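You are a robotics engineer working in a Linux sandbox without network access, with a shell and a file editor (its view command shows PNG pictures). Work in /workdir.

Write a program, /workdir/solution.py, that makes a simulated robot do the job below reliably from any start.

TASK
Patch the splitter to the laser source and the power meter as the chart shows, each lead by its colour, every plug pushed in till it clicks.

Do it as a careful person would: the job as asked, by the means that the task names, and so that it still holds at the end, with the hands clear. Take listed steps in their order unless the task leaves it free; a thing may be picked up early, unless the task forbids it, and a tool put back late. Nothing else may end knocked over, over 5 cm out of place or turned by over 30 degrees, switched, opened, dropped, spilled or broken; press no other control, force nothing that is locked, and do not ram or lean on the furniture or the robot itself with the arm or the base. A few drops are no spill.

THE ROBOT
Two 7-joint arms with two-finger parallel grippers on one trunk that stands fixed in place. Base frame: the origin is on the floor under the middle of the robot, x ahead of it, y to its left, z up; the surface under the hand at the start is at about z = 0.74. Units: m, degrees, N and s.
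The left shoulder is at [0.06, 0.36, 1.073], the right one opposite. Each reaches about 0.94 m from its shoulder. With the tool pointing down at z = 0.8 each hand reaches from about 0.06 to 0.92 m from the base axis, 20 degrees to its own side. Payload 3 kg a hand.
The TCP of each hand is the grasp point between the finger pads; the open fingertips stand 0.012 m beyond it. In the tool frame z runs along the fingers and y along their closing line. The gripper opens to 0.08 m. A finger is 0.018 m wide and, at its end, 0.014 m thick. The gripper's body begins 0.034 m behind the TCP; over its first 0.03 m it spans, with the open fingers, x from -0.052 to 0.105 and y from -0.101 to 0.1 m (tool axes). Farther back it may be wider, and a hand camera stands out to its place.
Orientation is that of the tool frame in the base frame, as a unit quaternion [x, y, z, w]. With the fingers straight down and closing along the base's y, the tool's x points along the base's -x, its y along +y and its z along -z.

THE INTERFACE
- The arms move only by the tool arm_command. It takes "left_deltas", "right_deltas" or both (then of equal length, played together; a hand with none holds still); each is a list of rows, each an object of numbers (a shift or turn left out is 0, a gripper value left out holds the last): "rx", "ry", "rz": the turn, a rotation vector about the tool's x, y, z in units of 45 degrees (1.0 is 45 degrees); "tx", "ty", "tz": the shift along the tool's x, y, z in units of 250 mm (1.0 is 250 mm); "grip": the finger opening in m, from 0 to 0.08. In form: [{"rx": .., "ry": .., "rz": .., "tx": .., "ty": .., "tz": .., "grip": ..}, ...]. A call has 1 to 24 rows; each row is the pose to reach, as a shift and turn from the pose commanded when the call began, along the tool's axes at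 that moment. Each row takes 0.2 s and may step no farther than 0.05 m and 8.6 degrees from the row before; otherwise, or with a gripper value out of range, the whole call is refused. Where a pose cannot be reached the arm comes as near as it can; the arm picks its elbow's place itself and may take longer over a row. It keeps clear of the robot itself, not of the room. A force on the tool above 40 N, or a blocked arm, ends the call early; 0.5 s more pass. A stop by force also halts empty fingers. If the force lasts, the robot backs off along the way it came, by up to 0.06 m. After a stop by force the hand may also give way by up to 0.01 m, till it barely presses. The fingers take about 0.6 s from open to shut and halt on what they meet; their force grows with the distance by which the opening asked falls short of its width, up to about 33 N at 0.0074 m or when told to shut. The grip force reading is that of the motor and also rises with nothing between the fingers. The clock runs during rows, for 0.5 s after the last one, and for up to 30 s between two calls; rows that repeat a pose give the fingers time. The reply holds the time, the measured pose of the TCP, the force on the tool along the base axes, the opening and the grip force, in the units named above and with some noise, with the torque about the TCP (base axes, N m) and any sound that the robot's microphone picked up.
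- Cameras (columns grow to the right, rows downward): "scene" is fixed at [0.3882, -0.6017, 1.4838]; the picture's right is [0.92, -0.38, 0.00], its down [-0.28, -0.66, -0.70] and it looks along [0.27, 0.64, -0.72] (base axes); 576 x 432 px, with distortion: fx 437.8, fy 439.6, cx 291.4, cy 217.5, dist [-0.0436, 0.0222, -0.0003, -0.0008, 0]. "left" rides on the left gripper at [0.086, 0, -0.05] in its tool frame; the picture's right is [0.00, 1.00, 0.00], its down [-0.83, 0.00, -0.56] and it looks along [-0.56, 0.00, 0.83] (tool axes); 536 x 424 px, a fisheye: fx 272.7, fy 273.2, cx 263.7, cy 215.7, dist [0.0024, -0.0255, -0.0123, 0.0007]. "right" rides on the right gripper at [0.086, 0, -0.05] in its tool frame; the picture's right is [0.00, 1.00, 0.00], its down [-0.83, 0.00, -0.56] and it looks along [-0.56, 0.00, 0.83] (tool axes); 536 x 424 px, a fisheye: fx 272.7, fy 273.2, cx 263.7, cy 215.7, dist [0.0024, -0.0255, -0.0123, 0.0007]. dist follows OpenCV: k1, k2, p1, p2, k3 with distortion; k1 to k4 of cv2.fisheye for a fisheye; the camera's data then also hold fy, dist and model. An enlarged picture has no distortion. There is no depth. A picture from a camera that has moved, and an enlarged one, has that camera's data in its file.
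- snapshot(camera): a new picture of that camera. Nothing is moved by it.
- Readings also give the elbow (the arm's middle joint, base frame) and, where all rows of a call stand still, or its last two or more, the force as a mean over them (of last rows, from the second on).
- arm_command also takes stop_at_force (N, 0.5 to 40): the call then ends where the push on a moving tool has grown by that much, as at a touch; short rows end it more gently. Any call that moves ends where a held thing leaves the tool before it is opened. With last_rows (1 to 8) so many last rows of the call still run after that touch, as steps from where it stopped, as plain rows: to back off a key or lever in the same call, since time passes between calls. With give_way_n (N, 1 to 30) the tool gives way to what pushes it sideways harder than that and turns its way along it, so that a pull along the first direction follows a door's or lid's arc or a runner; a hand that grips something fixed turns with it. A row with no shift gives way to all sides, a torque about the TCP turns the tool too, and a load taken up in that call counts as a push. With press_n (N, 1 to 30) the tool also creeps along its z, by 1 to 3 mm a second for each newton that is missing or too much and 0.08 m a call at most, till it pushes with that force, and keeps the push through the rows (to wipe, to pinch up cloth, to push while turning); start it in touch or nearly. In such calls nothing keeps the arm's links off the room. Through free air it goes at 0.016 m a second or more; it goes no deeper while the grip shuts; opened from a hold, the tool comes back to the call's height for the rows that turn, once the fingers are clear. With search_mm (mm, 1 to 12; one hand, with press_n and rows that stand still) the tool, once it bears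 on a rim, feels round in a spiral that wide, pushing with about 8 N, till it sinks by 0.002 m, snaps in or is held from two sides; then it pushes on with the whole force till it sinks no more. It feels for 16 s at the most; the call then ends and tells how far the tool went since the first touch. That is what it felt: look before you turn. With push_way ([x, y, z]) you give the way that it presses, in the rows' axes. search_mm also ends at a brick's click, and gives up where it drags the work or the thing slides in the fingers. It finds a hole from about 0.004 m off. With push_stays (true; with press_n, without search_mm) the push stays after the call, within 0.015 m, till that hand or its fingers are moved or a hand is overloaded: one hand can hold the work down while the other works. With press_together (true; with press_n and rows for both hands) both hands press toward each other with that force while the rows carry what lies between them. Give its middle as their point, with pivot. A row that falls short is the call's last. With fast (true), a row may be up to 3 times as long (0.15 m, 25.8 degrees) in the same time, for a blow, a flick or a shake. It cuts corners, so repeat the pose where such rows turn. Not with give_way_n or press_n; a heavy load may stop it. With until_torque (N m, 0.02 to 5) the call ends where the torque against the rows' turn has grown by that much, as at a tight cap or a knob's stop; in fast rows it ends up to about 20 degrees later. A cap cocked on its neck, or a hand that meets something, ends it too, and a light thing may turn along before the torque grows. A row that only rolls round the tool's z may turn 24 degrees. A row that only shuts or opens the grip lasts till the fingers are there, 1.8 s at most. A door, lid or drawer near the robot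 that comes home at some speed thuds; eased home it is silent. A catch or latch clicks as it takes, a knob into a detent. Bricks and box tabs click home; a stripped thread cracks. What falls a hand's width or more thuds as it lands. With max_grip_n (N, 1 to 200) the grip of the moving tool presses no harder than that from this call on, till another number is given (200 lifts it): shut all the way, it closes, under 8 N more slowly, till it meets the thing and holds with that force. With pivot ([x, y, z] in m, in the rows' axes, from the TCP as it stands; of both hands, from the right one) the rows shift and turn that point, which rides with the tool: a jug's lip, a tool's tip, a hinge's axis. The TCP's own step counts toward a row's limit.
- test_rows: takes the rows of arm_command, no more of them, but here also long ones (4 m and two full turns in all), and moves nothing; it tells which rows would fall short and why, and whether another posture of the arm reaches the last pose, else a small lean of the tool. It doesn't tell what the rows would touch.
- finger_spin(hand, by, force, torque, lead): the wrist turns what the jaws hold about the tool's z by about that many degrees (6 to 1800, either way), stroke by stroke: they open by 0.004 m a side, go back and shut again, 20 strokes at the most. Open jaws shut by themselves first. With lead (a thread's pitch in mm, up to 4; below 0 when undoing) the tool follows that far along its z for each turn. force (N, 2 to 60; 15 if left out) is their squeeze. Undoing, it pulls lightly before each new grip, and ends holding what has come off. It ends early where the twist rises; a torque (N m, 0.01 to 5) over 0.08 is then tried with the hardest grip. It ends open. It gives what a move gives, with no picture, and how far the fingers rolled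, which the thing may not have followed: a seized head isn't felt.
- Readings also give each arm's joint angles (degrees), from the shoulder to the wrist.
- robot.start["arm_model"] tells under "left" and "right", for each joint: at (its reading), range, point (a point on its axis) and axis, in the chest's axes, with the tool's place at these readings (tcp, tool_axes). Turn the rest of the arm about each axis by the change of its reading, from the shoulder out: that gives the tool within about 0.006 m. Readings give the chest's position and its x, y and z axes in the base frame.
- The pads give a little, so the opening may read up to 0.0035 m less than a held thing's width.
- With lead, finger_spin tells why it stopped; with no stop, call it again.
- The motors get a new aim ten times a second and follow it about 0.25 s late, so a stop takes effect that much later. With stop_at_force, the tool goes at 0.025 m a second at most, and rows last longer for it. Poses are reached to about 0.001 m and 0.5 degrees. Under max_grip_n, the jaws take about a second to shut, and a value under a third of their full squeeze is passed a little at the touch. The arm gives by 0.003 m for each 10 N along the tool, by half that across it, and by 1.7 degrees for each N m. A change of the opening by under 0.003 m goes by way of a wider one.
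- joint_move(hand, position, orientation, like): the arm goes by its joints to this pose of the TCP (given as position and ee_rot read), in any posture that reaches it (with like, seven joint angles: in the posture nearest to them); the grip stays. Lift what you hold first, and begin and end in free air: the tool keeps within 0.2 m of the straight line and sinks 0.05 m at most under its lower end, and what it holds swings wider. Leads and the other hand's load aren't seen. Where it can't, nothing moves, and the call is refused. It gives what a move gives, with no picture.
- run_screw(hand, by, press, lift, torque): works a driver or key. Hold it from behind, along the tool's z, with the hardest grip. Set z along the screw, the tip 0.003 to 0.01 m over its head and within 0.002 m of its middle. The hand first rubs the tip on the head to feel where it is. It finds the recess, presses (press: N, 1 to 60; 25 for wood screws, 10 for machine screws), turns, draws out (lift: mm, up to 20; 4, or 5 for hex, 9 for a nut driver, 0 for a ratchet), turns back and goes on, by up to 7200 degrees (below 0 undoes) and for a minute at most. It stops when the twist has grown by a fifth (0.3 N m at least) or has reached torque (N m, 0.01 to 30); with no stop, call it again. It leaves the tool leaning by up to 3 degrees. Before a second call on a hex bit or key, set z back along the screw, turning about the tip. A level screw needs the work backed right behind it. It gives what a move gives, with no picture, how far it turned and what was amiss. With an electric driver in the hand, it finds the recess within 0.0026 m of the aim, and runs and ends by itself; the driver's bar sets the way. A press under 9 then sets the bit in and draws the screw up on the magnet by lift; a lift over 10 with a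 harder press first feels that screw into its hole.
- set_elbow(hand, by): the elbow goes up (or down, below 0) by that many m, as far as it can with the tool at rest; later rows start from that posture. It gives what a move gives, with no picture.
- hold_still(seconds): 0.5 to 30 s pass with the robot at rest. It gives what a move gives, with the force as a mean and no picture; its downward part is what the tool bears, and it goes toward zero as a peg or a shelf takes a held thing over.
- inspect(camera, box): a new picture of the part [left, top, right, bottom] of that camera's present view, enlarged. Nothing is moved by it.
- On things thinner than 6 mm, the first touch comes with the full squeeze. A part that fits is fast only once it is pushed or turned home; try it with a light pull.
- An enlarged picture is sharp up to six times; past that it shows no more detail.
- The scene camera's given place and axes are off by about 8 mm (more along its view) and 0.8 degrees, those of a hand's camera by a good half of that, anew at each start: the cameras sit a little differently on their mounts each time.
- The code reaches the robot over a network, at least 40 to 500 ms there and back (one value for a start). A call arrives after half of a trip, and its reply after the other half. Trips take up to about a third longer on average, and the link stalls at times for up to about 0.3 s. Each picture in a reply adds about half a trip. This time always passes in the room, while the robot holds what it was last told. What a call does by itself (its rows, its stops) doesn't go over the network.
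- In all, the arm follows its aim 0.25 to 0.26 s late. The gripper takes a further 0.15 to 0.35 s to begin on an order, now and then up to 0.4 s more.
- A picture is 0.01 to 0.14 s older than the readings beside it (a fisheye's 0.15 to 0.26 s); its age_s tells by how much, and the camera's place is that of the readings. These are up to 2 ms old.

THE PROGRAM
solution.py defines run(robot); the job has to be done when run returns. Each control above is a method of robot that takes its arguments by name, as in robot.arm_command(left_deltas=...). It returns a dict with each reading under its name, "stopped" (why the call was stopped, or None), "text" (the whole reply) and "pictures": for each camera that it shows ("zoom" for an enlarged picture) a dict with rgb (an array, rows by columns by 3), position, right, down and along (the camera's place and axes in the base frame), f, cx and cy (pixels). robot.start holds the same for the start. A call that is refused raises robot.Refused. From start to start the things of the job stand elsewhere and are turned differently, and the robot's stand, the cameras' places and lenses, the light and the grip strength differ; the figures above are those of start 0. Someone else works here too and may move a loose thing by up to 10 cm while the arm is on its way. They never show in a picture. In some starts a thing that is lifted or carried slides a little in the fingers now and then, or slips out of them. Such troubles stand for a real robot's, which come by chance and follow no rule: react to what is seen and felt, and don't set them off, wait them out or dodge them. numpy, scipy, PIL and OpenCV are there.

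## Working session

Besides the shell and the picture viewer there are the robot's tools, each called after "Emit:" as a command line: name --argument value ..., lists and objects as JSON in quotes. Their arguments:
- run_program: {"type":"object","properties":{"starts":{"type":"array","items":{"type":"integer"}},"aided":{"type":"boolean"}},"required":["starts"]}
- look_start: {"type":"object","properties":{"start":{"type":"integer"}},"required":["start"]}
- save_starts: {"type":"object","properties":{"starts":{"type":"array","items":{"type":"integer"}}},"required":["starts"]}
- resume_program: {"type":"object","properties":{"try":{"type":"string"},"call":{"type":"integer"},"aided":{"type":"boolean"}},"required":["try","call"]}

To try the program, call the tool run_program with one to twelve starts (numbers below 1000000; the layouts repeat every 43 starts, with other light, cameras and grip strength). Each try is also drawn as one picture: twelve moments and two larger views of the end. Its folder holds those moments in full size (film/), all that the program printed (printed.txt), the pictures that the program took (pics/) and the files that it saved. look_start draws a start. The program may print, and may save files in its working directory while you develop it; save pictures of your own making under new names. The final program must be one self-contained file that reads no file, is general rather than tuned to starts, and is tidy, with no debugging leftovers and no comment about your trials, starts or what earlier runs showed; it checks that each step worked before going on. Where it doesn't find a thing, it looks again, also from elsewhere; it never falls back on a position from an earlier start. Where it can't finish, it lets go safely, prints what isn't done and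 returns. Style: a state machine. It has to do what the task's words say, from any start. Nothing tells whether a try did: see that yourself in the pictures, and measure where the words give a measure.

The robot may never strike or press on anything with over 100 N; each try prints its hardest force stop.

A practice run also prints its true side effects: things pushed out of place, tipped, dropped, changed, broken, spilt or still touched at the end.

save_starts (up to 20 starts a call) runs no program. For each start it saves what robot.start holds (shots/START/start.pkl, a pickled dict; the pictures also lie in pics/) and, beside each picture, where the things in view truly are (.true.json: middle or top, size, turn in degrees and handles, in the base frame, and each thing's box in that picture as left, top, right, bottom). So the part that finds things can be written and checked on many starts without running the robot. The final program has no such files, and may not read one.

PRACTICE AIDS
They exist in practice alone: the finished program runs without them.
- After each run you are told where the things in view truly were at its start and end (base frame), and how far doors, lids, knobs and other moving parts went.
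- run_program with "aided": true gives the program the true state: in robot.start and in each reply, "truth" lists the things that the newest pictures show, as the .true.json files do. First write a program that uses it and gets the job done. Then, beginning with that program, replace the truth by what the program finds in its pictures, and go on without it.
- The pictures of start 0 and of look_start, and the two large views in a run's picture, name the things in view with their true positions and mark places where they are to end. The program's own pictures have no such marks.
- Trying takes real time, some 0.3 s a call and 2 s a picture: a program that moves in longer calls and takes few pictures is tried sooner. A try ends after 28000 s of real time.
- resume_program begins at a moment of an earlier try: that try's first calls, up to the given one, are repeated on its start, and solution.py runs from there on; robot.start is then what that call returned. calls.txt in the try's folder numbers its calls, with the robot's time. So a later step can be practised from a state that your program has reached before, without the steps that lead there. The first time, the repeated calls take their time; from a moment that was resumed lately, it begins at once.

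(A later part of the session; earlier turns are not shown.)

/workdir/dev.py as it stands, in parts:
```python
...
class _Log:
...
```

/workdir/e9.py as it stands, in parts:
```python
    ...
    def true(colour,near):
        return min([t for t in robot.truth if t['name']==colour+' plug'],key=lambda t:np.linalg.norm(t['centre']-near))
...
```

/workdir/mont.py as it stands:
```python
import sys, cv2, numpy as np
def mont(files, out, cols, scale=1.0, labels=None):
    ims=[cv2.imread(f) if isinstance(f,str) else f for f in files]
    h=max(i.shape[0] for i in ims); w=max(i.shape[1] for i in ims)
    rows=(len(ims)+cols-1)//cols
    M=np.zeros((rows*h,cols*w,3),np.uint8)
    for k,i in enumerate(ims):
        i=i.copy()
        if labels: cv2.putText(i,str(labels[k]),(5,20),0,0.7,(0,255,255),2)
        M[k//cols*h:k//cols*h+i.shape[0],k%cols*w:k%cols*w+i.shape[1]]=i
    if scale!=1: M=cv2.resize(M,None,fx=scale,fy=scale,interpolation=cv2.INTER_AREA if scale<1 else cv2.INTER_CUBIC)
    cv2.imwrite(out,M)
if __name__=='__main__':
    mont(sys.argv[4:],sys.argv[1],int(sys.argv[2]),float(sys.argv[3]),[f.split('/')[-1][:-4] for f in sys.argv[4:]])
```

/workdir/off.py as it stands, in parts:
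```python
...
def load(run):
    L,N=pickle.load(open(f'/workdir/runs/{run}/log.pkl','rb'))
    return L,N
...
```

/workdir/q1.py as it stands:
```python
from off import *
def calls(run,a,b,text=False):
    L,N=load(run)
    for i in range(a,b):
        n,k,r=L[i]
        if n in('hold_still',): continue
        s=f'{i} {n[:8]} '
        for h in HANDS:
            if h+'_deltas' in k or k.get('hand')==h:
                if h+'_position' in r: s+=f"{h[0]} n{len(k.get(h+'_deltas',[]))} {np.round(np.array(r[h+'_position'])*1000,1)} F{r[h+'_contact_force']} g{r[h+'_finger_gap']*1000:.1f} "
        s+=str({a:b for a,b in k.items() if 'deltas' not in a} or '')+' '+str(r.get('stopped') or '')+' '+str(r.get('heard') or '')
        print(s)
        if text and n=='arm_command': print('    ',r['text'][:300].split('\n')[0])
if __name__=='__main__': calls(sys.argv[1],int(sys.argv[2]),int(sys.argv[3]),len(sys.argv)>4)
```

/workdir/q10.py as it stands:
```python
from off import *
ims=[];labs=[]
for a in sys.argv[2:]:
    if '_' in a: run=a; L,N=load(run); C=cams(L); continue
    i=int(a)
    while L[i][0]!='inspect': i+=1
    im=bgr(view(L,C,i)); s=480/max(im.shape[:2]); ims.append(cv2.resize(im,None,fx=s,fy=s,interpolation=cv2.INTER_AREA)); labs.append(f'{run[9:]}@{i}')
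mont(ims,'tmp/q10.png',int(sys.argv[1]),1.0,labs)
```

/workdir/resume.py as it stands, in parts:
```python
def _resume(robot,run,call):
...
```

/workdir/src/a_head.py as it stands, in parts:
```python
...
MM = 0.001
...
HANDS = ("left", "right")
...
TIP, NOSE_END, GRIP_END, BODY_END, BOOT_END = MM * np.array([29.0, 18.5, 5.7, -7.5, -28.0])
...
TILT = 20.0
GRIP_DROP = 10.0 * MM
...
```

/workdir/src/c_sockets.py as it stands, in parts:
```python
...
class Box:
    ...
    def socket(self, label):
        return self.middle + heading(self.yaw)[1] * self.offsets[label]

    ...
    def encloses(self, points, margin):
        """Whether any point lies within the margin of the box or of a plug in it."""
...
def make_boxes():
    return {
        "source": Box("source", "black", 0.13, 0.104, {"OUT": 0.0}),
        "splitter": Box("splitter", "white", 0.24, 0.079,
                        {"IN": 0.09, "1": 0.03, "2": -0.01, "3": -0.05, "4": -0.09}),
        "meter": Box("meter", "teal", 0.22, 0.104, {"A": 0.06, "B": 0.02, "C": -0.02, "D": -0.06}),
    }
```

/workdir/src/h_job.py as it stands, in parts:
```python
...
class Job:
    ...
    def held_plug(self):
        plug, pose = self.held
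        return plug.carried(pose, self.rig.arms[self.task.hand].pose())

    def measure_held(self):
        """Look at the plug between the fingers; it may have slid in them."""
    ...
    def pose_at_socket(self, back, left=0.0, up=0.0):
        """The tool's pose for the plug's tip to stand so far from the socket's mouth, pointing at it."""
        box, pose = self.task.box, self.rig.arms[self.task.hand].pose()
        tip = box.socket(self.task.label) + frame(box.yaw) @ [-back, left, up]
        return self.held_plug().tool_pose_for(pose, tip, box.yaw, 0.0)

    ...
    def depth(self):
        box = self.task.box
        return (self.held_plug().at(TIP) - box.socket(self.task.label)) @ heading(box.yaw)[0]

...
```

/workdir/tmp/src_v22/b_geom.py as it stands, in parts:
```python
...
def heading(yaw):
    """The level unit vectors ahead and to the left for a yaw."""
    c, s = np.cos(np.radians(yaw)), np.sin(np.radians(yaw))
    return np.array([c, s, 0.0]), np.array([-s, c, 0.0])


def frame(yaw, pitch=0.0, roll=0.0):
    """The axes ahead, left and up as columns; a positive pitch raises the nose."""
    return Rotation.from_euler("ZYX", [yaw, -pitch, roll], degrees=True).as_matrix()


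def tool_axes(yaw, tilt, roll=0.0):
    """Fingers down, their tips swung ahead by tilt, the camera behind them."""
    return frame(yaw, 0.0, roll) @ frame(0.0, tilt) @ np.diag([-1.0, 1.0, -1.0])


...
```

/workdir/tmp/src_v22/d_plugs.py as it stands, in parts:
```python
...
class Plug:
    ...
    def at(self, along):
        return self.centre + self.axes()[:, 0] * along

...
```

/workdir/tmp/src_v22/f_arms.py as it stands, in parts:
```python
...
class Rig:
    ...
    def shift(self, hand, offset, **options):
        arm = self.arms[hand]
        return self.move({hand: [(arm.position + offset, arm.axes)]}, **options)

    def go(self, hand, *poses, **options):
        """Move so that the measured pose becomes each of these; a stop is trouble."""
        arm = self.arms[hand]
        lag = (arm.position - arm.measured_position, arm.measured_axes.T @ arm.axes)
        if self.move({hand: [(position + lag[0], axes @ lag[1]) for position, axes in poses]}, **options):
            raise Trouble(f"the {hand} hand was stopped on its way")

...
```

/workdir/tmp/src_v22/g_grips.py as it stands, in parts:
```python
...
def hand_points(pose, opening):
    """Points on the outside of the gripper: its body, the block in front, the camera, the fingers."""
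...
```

View /workdir/tmp/a.png

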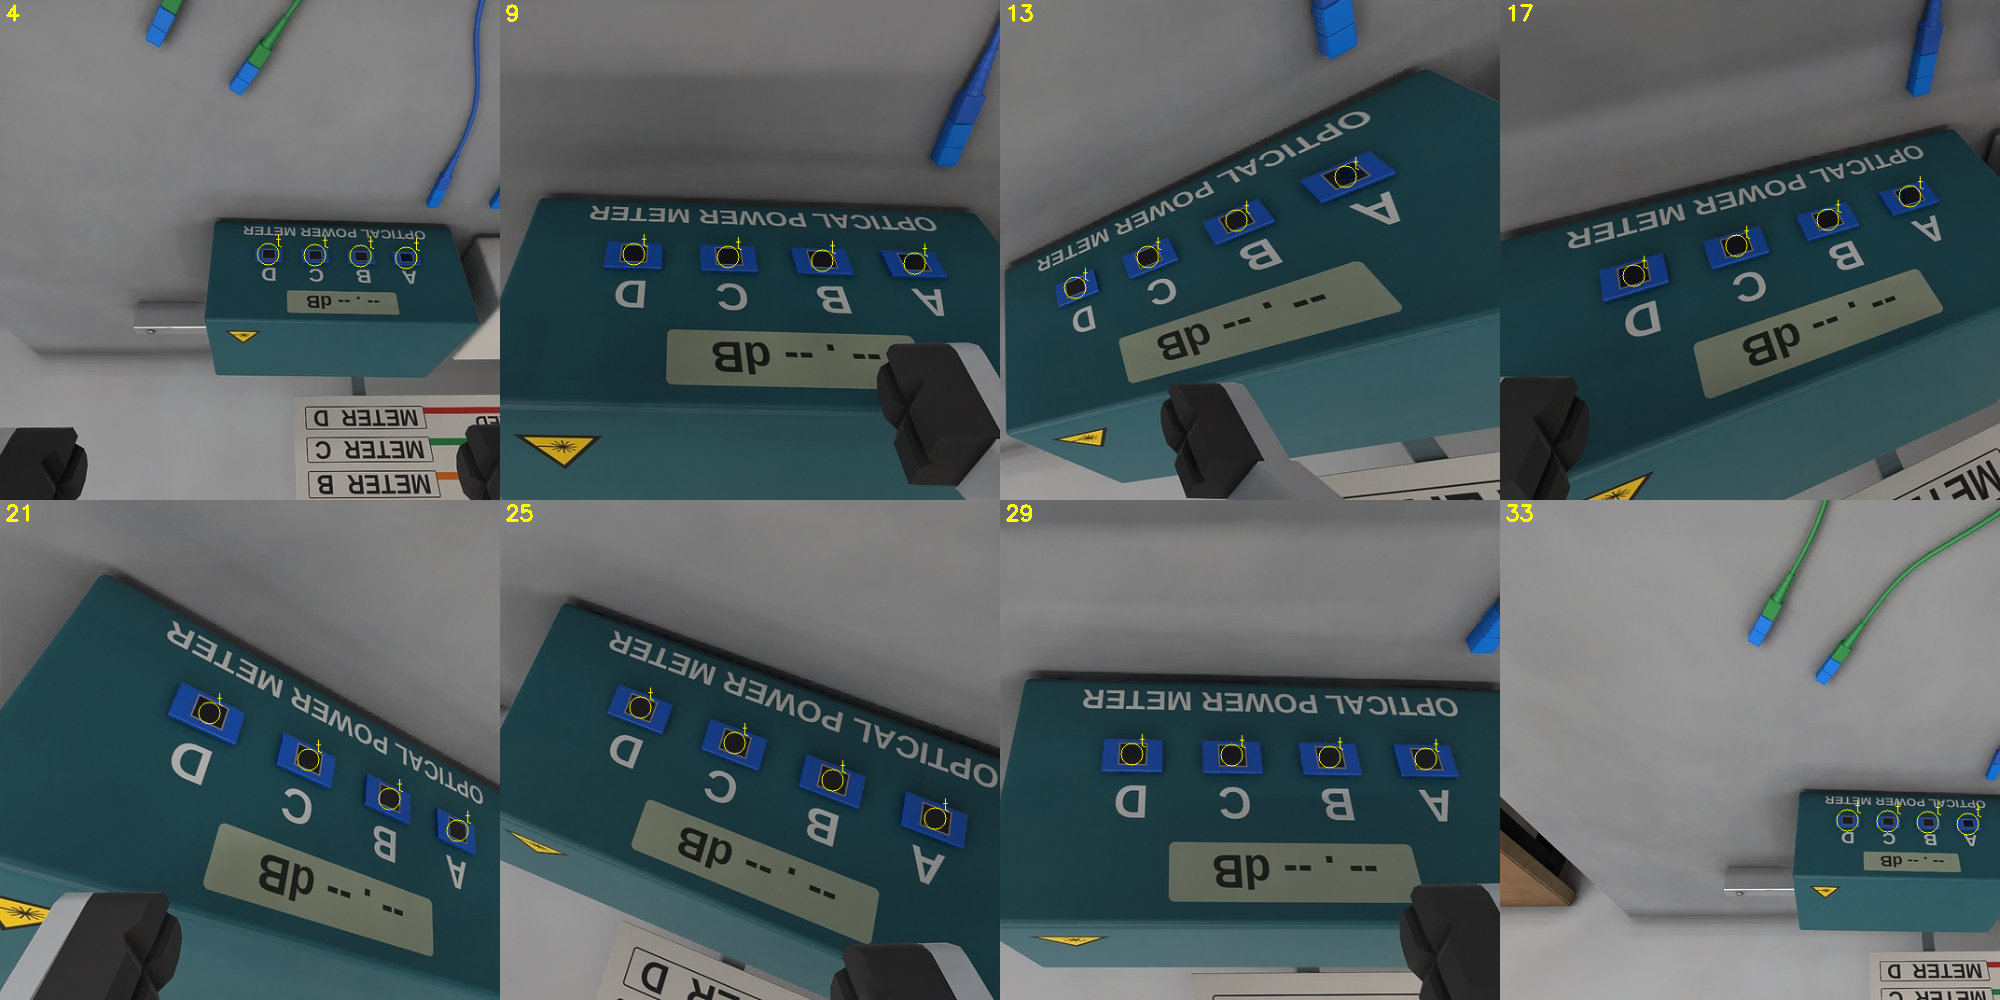

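```bash
cd /workdir && python3 rep.py 023_start68 v | grep -A9 "^\[599\]\|^\[654\]\|^\[841\]" | cut -c1-170; python3 q1.py 023_start68 629 637 | cut -c1-110;  python3 q1.py 023_start68 685 692 | cut -c1-110; python3 q1.py 023_start68 874 881 | cut -c1-110; python3 q10.py 6 023_start68 616 628 637 684 693 873 && python3 - <<'E'
from off import *
import collections
E=[];H=collections.defaultdict(list)
for run in sorted(glob.glob('/workdir/runs/0[12][2-9]_*')):
    run=run.split('/')[-1]
    try: L,N=load(run)
    except: continue
    st=[n for n in N if n['kind']=='state' and n['name']=='read_chart']
    if st and run[:3] in('022','023','016'):
        for h in HANDS: E.append(np.r_[st[0]['cams'][h][0]*1000,st[0]['cams'][h][1]*1000])
    if run[:3] in('016','017','022','023'):
      for n in N:
        if n['kind']=='task': s=round(n['grip']['along']*1000)
        if n['kind']=='push': H[s].append(n['next']=='RELEASE')
        if n['kind']=='trouble' and 'badly' in n['text']: H[s].append(False)
print(np.round(np.std(E,0),1),np.round(np.abs(np.array(E)-np.mean(E,0)).max(0),1))
print({s:(sum(v),len(v)) for s,v in sorted(H.items())})
E
```

```text
[599] 1p yellow(540,105,-69)->IN ll s-19 y-69 t20 c2.1 gap7.9 @614 CAR 
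     @617 rel 18.9,0.5,-10.0 miss -246.8,-4.1,52.7 dy -69.2 p -0.0 tilt 20 sc 0.96 
     @624 rel 19.0,0.7,-9.6 miss -14.7,17.8,36.5 dy -0.5 p 0.3 tilt 20 sc 0.95 
     @627 rel 19.2,0.5,-9.6 miss -11.5,1.6,1.2 dy -0.1 p 0.2 tilt 19 sc 0.94 
     @630 rel 19.4,0.6,-9.7 miss -5.3,-0.5,0.6 dy -0.2 p -0.2 tilt 19 sc 0.97 | aim -5.3,-0.5,0.6 CAR@635 d-16 F0,-0,0 
     @638 rel 19.3,1.4,-11.1 miss -17.6,-5.3,43.6 dy -0.1 p -14.7 tilt 19 sc 1.06 !!carry@638: the yellow plug lies badly in the fingers 
[654] 2p yellow(666,105,-9)->IN ll s-19 y-9 t20 c1.8 gap7.9 @669 CAR 
     @672 rel 18.8,0.5,-8.9 miss -104.2,18.4,53.2 dy -9.6 p 0.0 tilt 20 sc 0.95 
     @679 rel 18.9,0.5,-9.1 miss -13.7,17.1,36.0 dy -0.4 p 0.5 tilt 20 sc 0.96 
     @682 rel 19.0,0.8,-9.0 miss -12.4,-0.3,-1.0 dy 0.4 p 0.0 tilt 19 sc 0.96 
     @685 rel 19.2,0.6,-8.9 miss -4.8,0.5,0.5 dy -0.2 p -0.0 tilt 19 sc 0.97 | aim -4.8,0.5,0.5 CAR@691 d-15 F0,-0,1 !!measure_held@695: no yellow plug is seen between th
[709] 1p !!grasp@722: the fingers missed the yellow lead !!pick@722: the fingers missed the yellow lead 
[730] 1p yellow(666,103,-21)->IN ll s-3 y-21 t20 c2.9 gap8.2 @747 LAY 
[762] 1p !!grasp@776: the fingers missed the yellow lead !!pick@776: the fingers missed the yellow lead 
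[784] 1p !!grasp@800: the fingers missed the yellow lead !!pick@800: the fingers missed the yellow lead 
[808] 2p yellow(634,104,-27)->IN ll s-7 y-27 t20 c3.1 gap7.6 @825 LAY 
[841] 2p yellow(603,99,-38)->IN ll s-19 y-38 t20 c2.0 gap7.9 @858 CAR 
     @861 rel 18.1,0.7,-9.5 miss -173.2,-3.3,52.3 dy -37.9 p -0.7 tilt 20 sc 0.95 
     @868 rel 18.3,1.0,-9.8 miss -13.4,18.5,34.7 dy -0.0 p 0.8 tilt 21 sc 0.95 
     @871 rel 18.1,0.4,-9.2 miss -12.7,-0.7,1.6 dy 0.0 p -0.4 tilt 20 sc 0.95 
     @874 rel 17.9,0.6,-9.3 miss -4.4,-0.4,-0.7 dy -0.1 p -0.4 tilt 20 sc 0.97 
     @877 rel 17.7,0.6,-9.1 miss -4.5,-0.4,0.8 dy -0.1 p 0.2 tilt 21 sc 0.97 | aim -4.5,-0.4,0.8 CAR@880 d-15 F0,-0,-0 
     @883 rel 17.6,0.0,-10.9 miss -16.0,-0.6,44.1 dy -0.3 p -10.2 tilt 21 sc 0.88 !!carry@883: the yellow plug lies badly in the fingers 
[897] 1p 
630 inspect {'camera': 'left', 'box': [223, 255, 303, 343]}  
631 arm_comm l n13 [749.7  83.8 794.7] F[-1.3, -0.6, 0.6] g7.9 {'stop_at_force': 5} stopped in row 12 (left ha
632 arm_comm l n2 [750.   83.9 794.6] F[-3.5, -0.9, 0.9] g7.9   
633 arm_comm l n2 [750.5  83.7 794.4] F[-12.7, 2.0, 3.2] g7.9   
634 arm_comm l n2 [754.4  80.4 796. ] F[-6.7, 3.6, 0.4] g8.3 {'press_n': 11, 'search_mm': 5, 'push_way': [-0.9
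635 arm_comm l n8 [729.7  78.  796.6] F[0.4, -0.2, 0.0] g8.2 {'stop_at_force': 15}  
636 arm_comm l n5 [729.6  78.7 846.2] F[-0.5, -0.6, -0.5] g8.2   
685 inspect {'camera': 'left', 'box': [224, 256, 304, 344]}  
686 arm_comm l n12 [748.9  84.8 795. ] F[-2.3, -0.5, 0.8] g7.9 {'stop_at_force': 5} stopped in row 10 (left ha
687 arm_comm l n2 [749.7  85.3 795. ] F[-6.8, -0.1, 1.4] g7.9   
688 arm_comm l n2 [749.7  85.1 794.6] F[-9.9, -0.3, 1.5] g7.9   
689 arm_comm l n2 [751.1  84.5 795.3] F[-13.3, 0.7, 3.0] g7.9   
690 arm_comm l n2 [756.   83.  797.8] F[-5.3, 1.0, 1.2] g8.0 {'press_n': 11, 'search_mm': 5, 'push_way': [-0.9
691 arm_comm l n8 [730.9  84.1 798.2] F[0.0, -0.2, 0.7] g8.0 {'stop_at_force': 15}  
874 inspect {'camera': 'left', 'box': [221, 256, 302, 341]}  
875 arm_comm l n2 [743.7  85.9 793.4] F[0.2, 0.7, 0.0] g7.9   
877 inspect {'camera': 'left', 'box': [221, 256, 302, 342]}  
878 arm_comm l n12 [750.3  86.4 793.3] F[-1.3, -1.2, 0.4] g7.9 {'stop_at_force': 5} stopped in row 11 (left ha
879 arm_comm l n2 [755.9  86.  787.4] F[-4.8, -1.1, -2.2] g7.9 {'press_n': 11, 'search_mm': 5, 'push_way': [-0
880 arm_comm l n8 [732.9  87.6 789.8] F[0.4, -0.3, -0.4] g7.9 {'stop_at_force': 15}  
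[2.7 3.  5.  5.6 4.5 3.9 0.4] [ 6.9  6.7 11.3 16.6 13.7  8.7  1. ]
{-19: (5, 15), -15: (10, 11), -11: (17, 18), -7: (23, 24), -3: (309, 309), 1: (10, 10)}
```

View /workdir/tmp/q10.png

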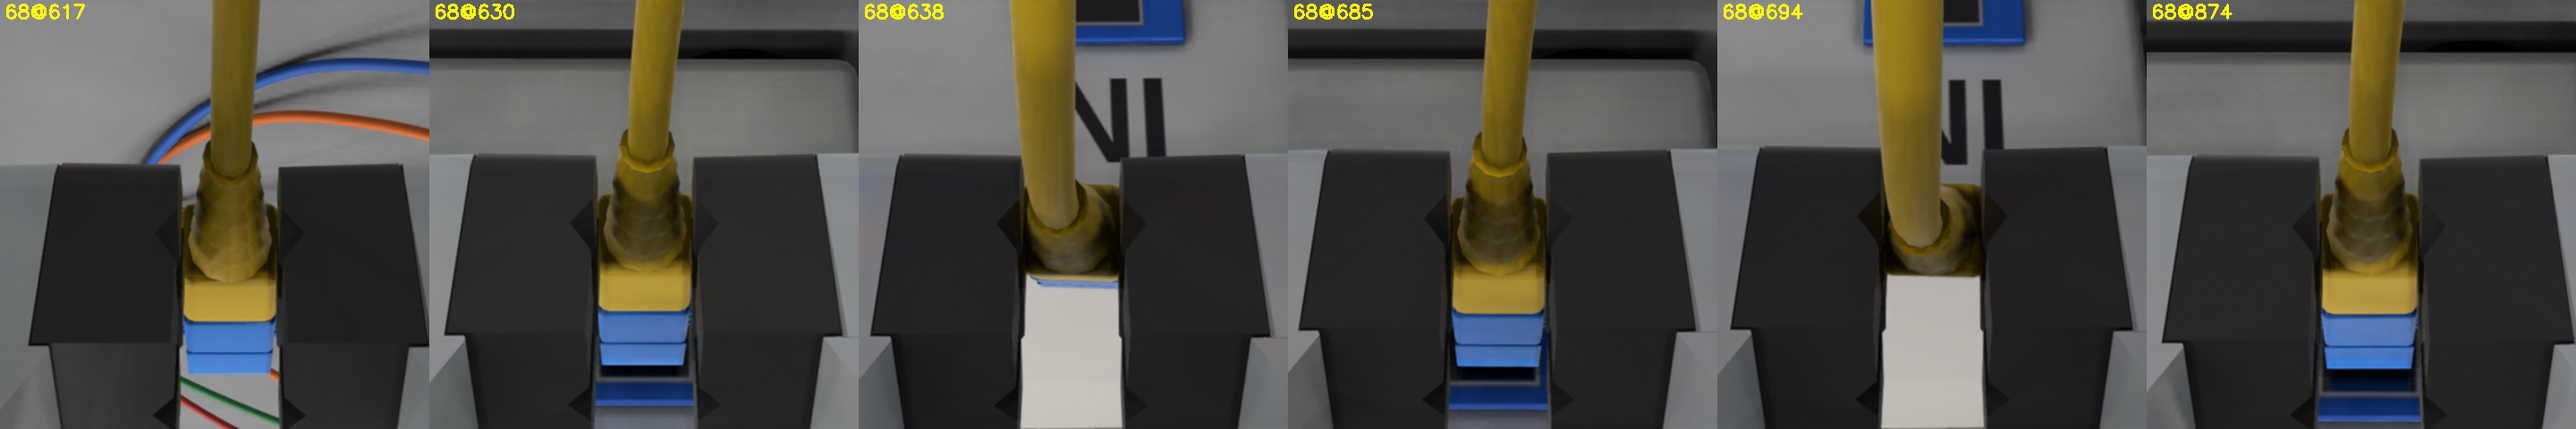

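```bash
cd /workdir && cp solution.py tmp/solution_v23.py && python3 - <<'E'
from off import *
L,N=load('023_start68')
for i in (631,632,633,686,687,688,689,878): r=L[i][2]; print(i,r['left_contact_force'],r['left_torque'])
for n in N:
    if n['kind']=='held' and n['call'] in(630,685,877): print(n['call'],n['plug'])
print([n['boxes'] for n in N if n['kind']=='state' and n['name']=='push' and n['call']==630])
E
cat > solution.py <<'E'
def run(robot):
    r=robot.snapshot(camera='left')
    print(robot.start.get('left_position'))
    for t in r['truth']:
        if 'yellow plug' in t['name'] or 'split' in t['name'] or 'source' in t['name']: print({k:v for k,v in t.items() if k!='box'})
E
```

```text
631 [-1.3, -0.6, 0.6] [0.01, -0.01, -0.03]
632 [-3.5, -0.9, 0.9] [-0.01, 0.04, -0.03]
633 [-12.7, 2.0, 3.2] [0.01, 0.13, -0.02]
686 [-2.3, -0.5, 0.8] [0.01, -0.01, -0.01]
687 [-6.8, -0.1, 1.4] [-0.03, 0.03, 0.01]
688 [-9.9, -0.3, 1.5] [-0.01, 0.05, 0.0]
689 [-13.3, 0.7, 3.0] [0.01, 0.09, 0.03]
878 [-1.3, -1.2, 0.4] [-0.05, 0.03, 0.01]
630 {'colour': 'yellow', 'centre': array([0.76007743, 0.08535646, 0.78453629]), 'yaw': -0.31459264894744166, 'pitch': -0.18120878797993956, 'score': 0.9729227423667908}
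685 {'colour': 'yellow', 'centre': array([0.76052707, 0.08661968, 0.78418406]), 'yaw': -0.4270338529352729, 'pitch': -0.0033599305918194933, 'score': 0.970058023929596}
877 {'colour': 'yellow', 'centre': array([0.76165359, 0.08637497, 0.78449025]), 'yaw': -0.6821325957276901, 'pitch': 0.2044405157645194, 'score': 0.9743049144744873}
[{'source': (array([0.77122114, 0.21674729, 0.78379934]), np.float64(-8.970740444574169), {'OUT': 'yellow'}), 'splitter': (array([ 0.79424899, -0.00434051,  0.78380568]), np.float64(-0.07469824852991536), {'4': 'red', '2': 'orange', '1': 'blue', '3': 'green'}), 'meter': (array([ 0.79075021, -0.25925579,  0.78410541]), np.float64(0.6576676772433762), {'D': 'red', 'B': 'orange', 'A': 'blue', 'C': 'green'})}]
```

Emit:
resume_program --try "023_start68" --call 630 --aided true

```text
start 68: the program ran to its end; ended at 1149 s after 1 calls; force stops 1, the hardest at 40 N; side effects: yellow lead b is still touched; picture: runs/024_start68/film.png
truly, at the start (base frame, m): yellow test lead middle [0.584, 0.195, 0.742]; yellow plug middle [0.686, 0.274, 0.744], turned -65.0 degrees; yellow plug middle [0.71, 0.223, 0.744], turned -65.0 degrees; blue test lead middle [0.542, -0.245, 0.742]; blue plug middle [0.666, -0.21, 0.744], turned -87.0 degrees; blue plug middle [0.669, -0.266, 0.744], turned -87.0 degrees; orange test lead middle [0.561, 0.03, 0.742]; orange plug middle [0.689, 0.042, 0.744], turned -97.0 degrees; orange plug middle [0.682, -0.014, 0.744], turned -97.0 degrees; green test lead middle [0.607, -0.326, 0.742]; green plug middle [0.737, -0.314, 0.744], turned -124.0 degrees; green plug middle [0.706, -0.361, 0.744], turned -124.0 degrees; red test lead middle [0.591, -0.093, 0.742]; red plug middle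 [0.72, -0.098, 0.744], turned -104.0 degrees; red plug middle [0.706, -0.152, 0.744], turned -104.0 degrees; laser source middle [0.838, 0.206, 0.792], turned -99.0 degrees
truly, at the end (base frame, m): yellow test lead middle [0.635, 0.164, 0.76]; yellow plug middle [0.754, 0.219, 0.782], turned -99.0 degrees; yellow plug middle [0.761, 0.085, 0.783], turned -90.0 degrees; blue test lead middle [0.656, -0.089, 0.759]; blue plug middle [0.776, 0.025, 0.782], turned -90.0 degrees; blue plug middle [0.772, -0.199, 0.782], turned -90.0 degrees; orange test lead middle [0.657, -0.125, 0.76]; orange plug middle [0.777, -0.015, 0.782], turned -90.0 degrees; orange plug middle [0.773, -0.239, 0.782], turned -90.0 degrees; green test lead middle [0.662, -0.188, 0.763]; green plug middle [0.779, -0.055, 0.782], turned -90.0 degrees; green plug middle [0.774, -0.279, 0.782], turned -89.0 degrees; red test lead middle [0.658, -0.207, 0.759]; red plug middle [0.777, -0.095, 0.782], turned -90.0 degrees; red plug middle [0.775, -0.319, 0.782], turned -90.0 degrees; test splitter middle [0.862, -0.005, 0.779], turned -90.0 degrees
[0.7409, 0.0846, 0.7946]
{'name': 'yellow plug', 'centre': [0.754, 0.219, 0.782], 'size': [0.009, 0.007, 0.057], 'yaw': -99.0, 'tilt': 90, 'foot_top_z': [0.778, 0.786]}
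{'name': 'yellow plug', 'centre': [0.761, 0.085, 0.783], 'size': [0.009, 0.007, 0.057], 'yaw': -90.0, 'tilt': 89, 'foot_top_z': [0.779, 0.787]}
{'name': 'test splitter', 'centre': [0.862, -0.005, 0.779], 'size': [0.24, 0.13, 0.079], 'yaw': -90.0, 'tilt': 0, 'foot_top_z': [0.74, 0.819]}
```

```bash
cd /workdir && ls shots | tr '\n' ' '; ls shots/1 shots/1/pics; python3 - <<'E'
from off import *
import json
def boxes_of(s):
    B=make_boxes(); got={}
    for f in glob.glob(f'shots/{s}/pics/*.true.json')+glob.glob(f'shots/{s}/*.true.json'):
        T=json.load(open(f)); T=T if isinstance(T,list) else T.get('things',T)
        for t in T:
            for k,n in (('laser source','source'),('power meter','meter'),('test splitter','splitter')):
                if t['name']==k: got[n]=t
    for n,t in got.items():
        c=np.array(t.get('centre') or t.get('middle')); yaw=t['yaw']+90; B[n].yaw=yaw; B[n].middle=np.r_[(c-heading(yaw)[0]*0.067)[:2],0.782]
    return B if len(got)==3 else None
def need(box,label,boxes,margin,tilt=20):
    global TILT
    for along in np.arange(1,-40,-1)*MM:
        pose=(box.socket(label) + frame(box.yaw) @ [along - NOSE_END, 0, GRIP_DROP], tool_axes(box.yaw, tilt))
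        if not any(o.encloses(hand_points(pose,0.009),margin) for o in boxes if o is not box): return round(along/MM)
for s in sorted(int(x.split('/')[-1]) for x in glob.glob('shots/*')):
    B=boxes_of(s)
    if not B: print(s,'?',end='; '); continue
    r={l:need(b,l,B.values(),0) for b in B.values() for l in b.offsets}
    r={l:v for l,v in r.items() if v<-3}
    if r: print(s,r,end='; ')
E
```

```text
0 1 10 11 12 13 14 15 16 17 18 19 2 20 21 22 23 24 25 26 27 28 29 3 30 31 32 33 34 35 36 37 38 39 4 5 6 7 8 9 shots/1:
pics
start.pkl

shots/1/pics:
000_left.json
000_left.png
000_left.true.json
000_right.json
000_right.png
000_right.true.json
000_scene.json
000_scene.png
000_scene.true.json
0 ?; 1 ?; 2 ?; 3 ?; 4 ?; 5 ?; 6 ?; 7 ?; 8 ?; 9 ?; 10 ?; 11 ?; 12 ?; 13 ?; 14 ?; 15 ?; 16 ?; 17 ?; 18 ?; 19 ?; 20 ?; 21 ?; 22 ?; 23 ?; 24 ?; 25 ?; 26 ?; 27 ?; 28 ?; 29 ?; 30 ?; 31 ?; 32 ?; 33 ?; 34 ?; 35 ?; 36 ?; 37 ?; 38 ?; 39 ?; 
```

```bash
cd /workdir && python3 - <<'E'
import json
T=json.load(open('shots/1/pics/000_scene.true.json')); print(type(T)); print(json.dumps(T)[:300]); 
T=T if isinstance(T,list) else list(T.values())[0]
print([t for t in T if 'plug' not in t['name'] and 'lead' not in t['name']])
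E
```

```text
<class 'dict'>
{"time_s": 0.0, "things": [{"name": "yellow test lead", "centre": [0.501, 0.208, 0.742], "corners": [[0.437, 0.25, 0.741], [0.443, 0.16, 0.741], [0.604, 0.187, 0.744], [0.601, 0.243, 0.744]], "top_z": 0.744, "box": [198, 196, 250, 217]}, {"name": "yellow plug", "centre": [0.625, 0.244, 0.744], "sizeTraceback (most recent call last):
  File "<stdin>", line 4, in <module>
TypeError: 'float' object is not iterable
```

```bash
cd /workdir && cat > q31.py <<'E'
from off import *
import json
def boxes_of(s):
    B=make_boxes(); got={}
    for f in glob.glob(f'shots/{s}/pics/*.true.json'):
        for t in json.load(open(f))['things']:
            for k,n in (('source','source'),('meter','meter'),('splitter','splitter')):
                if k in t['name'] and 'yaw' in t: got[n]=t
    for n,t in got.items():
        c=np.array(t['centre']); yaw=t['yaw']+90; B[n].yaw=yaw; B[n].middle=np.r_[(c-heading(yaw)[0]*0.067)[:2],0.782]
    return B,got
def need(box,label,boxes,margin,tilt=20):
    for along in np.arange(1,-40,-1)*MM:
        pose=(box.socket(label) + frame(box.yaw) @ [along - NOSE_END, 0, GRIP_DROP], tool_axes(box.yaw, tilt))
        if not any(o.encloses(hand_points(pose,0.009),margin) for o in boxes if o is not box): return round(along/MM)
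if __name__=='__main__':
  for s in range(40):
    B,got=boxes_of(s); B={n:b for n,b in B.items() if n in got}
    r={l:need(b,l,B.values(),0) for b in B.values() for l in b.offsets}
    r={l:v for l,v in r.items() if v<-3}
    print(s,'' if len(B)==3 else list(B),r or '',end='; ')
E
python3 q31.py
```

```text
0 ['meter'] ; 1 ['source'] ; 2 ['source'] ; 3 ['meter'] ; 4 ['meter'] ; 5 ['source'] ; 6 ['source'] ; 7 ['meter'] ; 8 ['source'] ; 9 ['source'] ; 10 ['source'] ; 11 ['meter'] ; 12 ['source'] ; 13 ['meter'] ; 14 ['meter'] ; 15 ['source'] ; 16 ['source'] ; 17 ['source'] ; 18 ['meter'] ; 19 ['source'] ; 20 ['meter'] ; 21 ['meter'] ; 22 ['meter'] ; 23 ['source'] ; 24 ['source'] ; 25 ['source'] ; 26 ['meter'] ; 27 ['meter'] ; 28 ['meter'] ; 29 ['source'] ; 30 ['source'] ; 31 ['source'] ; 32 ['meter'] ; 33 ['meter'] ; 34 ['meter'] ; 35 ['source'] ; 36 ['source'] ; 37 ['source'] ; 38 ['meter'] ; 39 ['meter'] ; 
```

```bash
cd /workdir && cat > q32.py <<'E'
from q31 import *
seen={}
for run in sorted(glob.glob('/workdir/runs/0[0-9][0-9]_*'))[::-1]:
    run=run.split('/')[-1]; s=int(run.split('start')[1])%43
    if s in seen: continue
    try: L,N=load(run); n=[n for n in N if n['kind']=='state' and n['name']=='survey'][0]; B=make_boxes()
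    except Exception as e: continue
    for k,(m,y,p) in n['boxes'].items(): B[k].middle,B[k].yaw=m,y
    r={l:(need(b,l,B.values(),0),need(b,l,B.values(),0,25)) for b in B.values() for l in b.offsets}
    seen[s]={l:v for l,v in r.items() if v[0]<-3}
print({s:seen[s] for s in sorted(seen)})
E
python3 q32.py
```

```text
{0: {}, 1: {}, 2: {'IN': (-7, -4)}, 4: {'IN': (-6, -3)}, 6: {}, 7: {}, 9: {'IN': (-7, -3)}, 11: {}, 12: {}, 13: {}, 14: {}, 16: {}, 17: {}, 18: {'4': (-13, -10)}, 19: {}, 20: {'IN': (-12, -8)}, 21: {'4': (-5, -2)}, 22: {}, 23: {'IN': (-14, -11)}, 24: {}, 25: {'IN': (-15, -11)}, 26: {}, 28: {'4': (-6, -3)}, 29: {}, 30: {}, 31: {'IN': (-16, -12)}, 32: {'3': (-4, -1), '4': (-8, -4)}}
```

```bash
cd /workdir && cat src/*.py dev.py resume.py > solution.py && cat >> solution.py <<'E'
def run(robot):
    global _L
    _L=_Log(robot)
    job,st=_resume(_L,'023_start68',630); rig=job.rig; arm=rig.arms['left']
    for dy,dz in ((0,-2.5),(0,-2),(0,-1.5),(0,-1),(0,-.5),(0,0),(0,.5),(0,1),(-1.5,-1),(-1,-1),(1,-1),(1.5,-1)):
        for _ in range(2): rig.go('left',job.pose_at_socket(0.004,dy*MM,dz*MM),step=0.004)
        p=job.measure_held(); b=job.task.box
        miss=(p.at(TIP)-b.socket('IN'))@frame(b.yaw)
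        stop=rig.shift('left',heading(b.yaw)[0]*(6*MM-job.depth()),step=0.001,stop_at_force=2.5)
        m2=(job.held_plug().at(TIP)-b.socket('IN'))@frame(b.yaw)
        t=[t for t in robot.snapshot(camera='left')['truth'] if t['name']=='yellow plug'][-1]
        print(dy,dz,np.round(miss*1000,1),round(p.pitch,1),'->',np.round(m2*1000,1),stop,arm.force,t['centre'],t['tilt'],t['foot_top_z'])
        rig.shift('left',-heading(b.yaw)[0]*(job.depth()+0.004),step=0.003)
E
```

```text
(no output)
```

Emit:
resume_program --try "023_start68" --call 630 --aided true

```text
start 68: the program ran to its end; ended at 1261 s after 84 calls; force stops 0; side effects: yellow lead b is still touched; picture: runs/025_start68/film.png
truly, at the start (base frame, m): yellow test lead middle [0.584, 0.195, 0.742]; yellow plug middle [0.686, 0.274, 0.744], turned -65.0 degrees; yellow plug middle [0.71, 0.223, 0.744], turned -65.0 degrees; blue test lead middle [0.542, -0.245, 0.742]; blue plug middle [0.666, -0.21, 0.744], turned -87.0 degrees; blue plug middle [0.669, -0.266, 0.744], turned -87.0 degrees; orange test lead middle [0.561, 0.03, 0.742]; orange plug middle [0.689, 0.042, 0.744], turned -97.0 degrees; orange plug middle [0.682, -0.014, 0.744], turned -97.0 degrees; green test lead middle [0.607, -0.326, 0.742]; green plug middle [0.737, -0.314, 0.744], turned -124.0 degrees; green plug middle [0.706, -0.361, 0.744], turned -124.0 degrees; red test lead middle [0.591, -0.093, 0.742]; red plug middle [0.72, -0.098, 0.744], turned -104.0 degrees; red plug middle [0.706, -0.152, 0.744], turned -104.0 degrees; laser source middle [0.838, 0.206, 0.792], turned -99.0 degrees
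truly, at the end (base frame, m): yellow test lead middle [0.635, 0.16, 0.759]; yellow plug middle [0.754, 0.219, 0.782], turned -99.0 degrees; yellow plug middle [0.761, 0.087, 0.782], turned -92.0 degrees; blue test lead middle [0.656, -0.089, 0.759]; blue plug middle [0.776, 0.025, 0.782], turned -90.0 degrees; blue plug middle [0.772, -0.199, 0.782], turned -90.0 degrees; orange test lead middle [0.657, -0.125, 0.759]; orange plug middle [0.777, -0.015, 0.782], turned -90.0 degrees; orange plug middle [0.773, -0.239, 0.782], turned -90.0 degrees; green test lead middle [0.662, -0.188, 0.763]; green plug middle [0.779, -0.055, 0.782], turned -90.0 degrees; green plug middle [0.774, -0.279, 0.782], turned -89.0 degrees; red test lead middle [0.658, -0.207, 0.759]; red plug middle [0.777, -0.095, 0.782], turned -90.0 degrees; red plug middle [0.775, -0.319, 0.782], turned -90.0 degrees; test splitter middle [0.862, -0.005, 0.779], turned -90.0 degrees
0 -2.5 [-4.6  0.4 -2.9] -0.2 -> [ 1.9 -0.4 -4. ] True [ 0.1  0.7 -0.3] [0.766, 0.085, 0.779] 90 [0.775, 0.783]
0 -2 [-4.5  0.  -1. ] -0.6 -> [ 4.8 -0.1 -1.4] True [ 0.4  0.2 -0.2] [0.769, 0.085, 0.781] 92 [0.777, 0.786]
0 -1.5 [-3.9 -0.3 -1. ] 1.8 -> [ 4.7 -0.5 -0.6] True [ 0.9 -0.7  0.1] [0.769, 0.085, 0.781] 92 [0.776, 0.786]
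0 -1 [-4.  -0.3 -1.3] -0.0 -> [ 4.1 -0.1 -0.9] True [-0.4  0.1  0.3] [0.769, 0.085, 0.781] 92 [0.777, 0.786]
0 -0.5 [-4.1  0.3 -0. ] 1.1 -> [ 4.2 -0.2 -0.7] True [-0.8 -0.2  0.3] [0.769, 0.085, 0.781] 93 [0.776, 0.786]
0 0 [-4.  -0.4 -1. ] -0.9 -> [ 4.4  0.2 -0.9] True [-0.4 -0.2  0.5] [0.769, 0.085, 0.782] 90 [0.778, 0.786]
0 0.5 [-4.1  0.8  0.2] 0.3 -> [4.5 0.7 0. ] True [ 0.8 -1.4 -0.8] [0.769, 0.085, 0.782] 90 [0.778, 0.786]
0 1 [-4.7 -0.2  1. ] -0.5 -> [ 1.6 -1.8  0.3] True [-0.3  0.3  0.8] [0.767, 0.083, 0.782] 90 [0.779, 0.786]
-1.5 -1 [-5.2 -1.8 -0.8] -0.0 -> [ 1.4 -2.3 -1.5] True [-0.1  0.  -0.6] [0.767, 0.083, 0.781] 91 [0.776, 0.785]
-1 -1 [-4.6 -0.5 -0.9] 0.5 -> [ 1.9 -0.9 -1.5] True [ 0.6 -0.5 -0.1] [0.767, 0.084, 0.781] 93 [0.775, 0.786]
1 -1 [-3.4  1.8 -0.6] 2.9 -> [ 1.1  2.1 -0.4] True [-1.1 -0.3 -0.1] [0.767, 0.087, 0.78] 93 [0.775, 0.785]
1.5 -1 [-4.3  1.4 -0.6] 0.2 -> [ 3.6  1.2 -0.9] True [-0.4 -0.5 -2. ] [0.769, 0.086, 0.782] 90 [0.778, 0.786]
```

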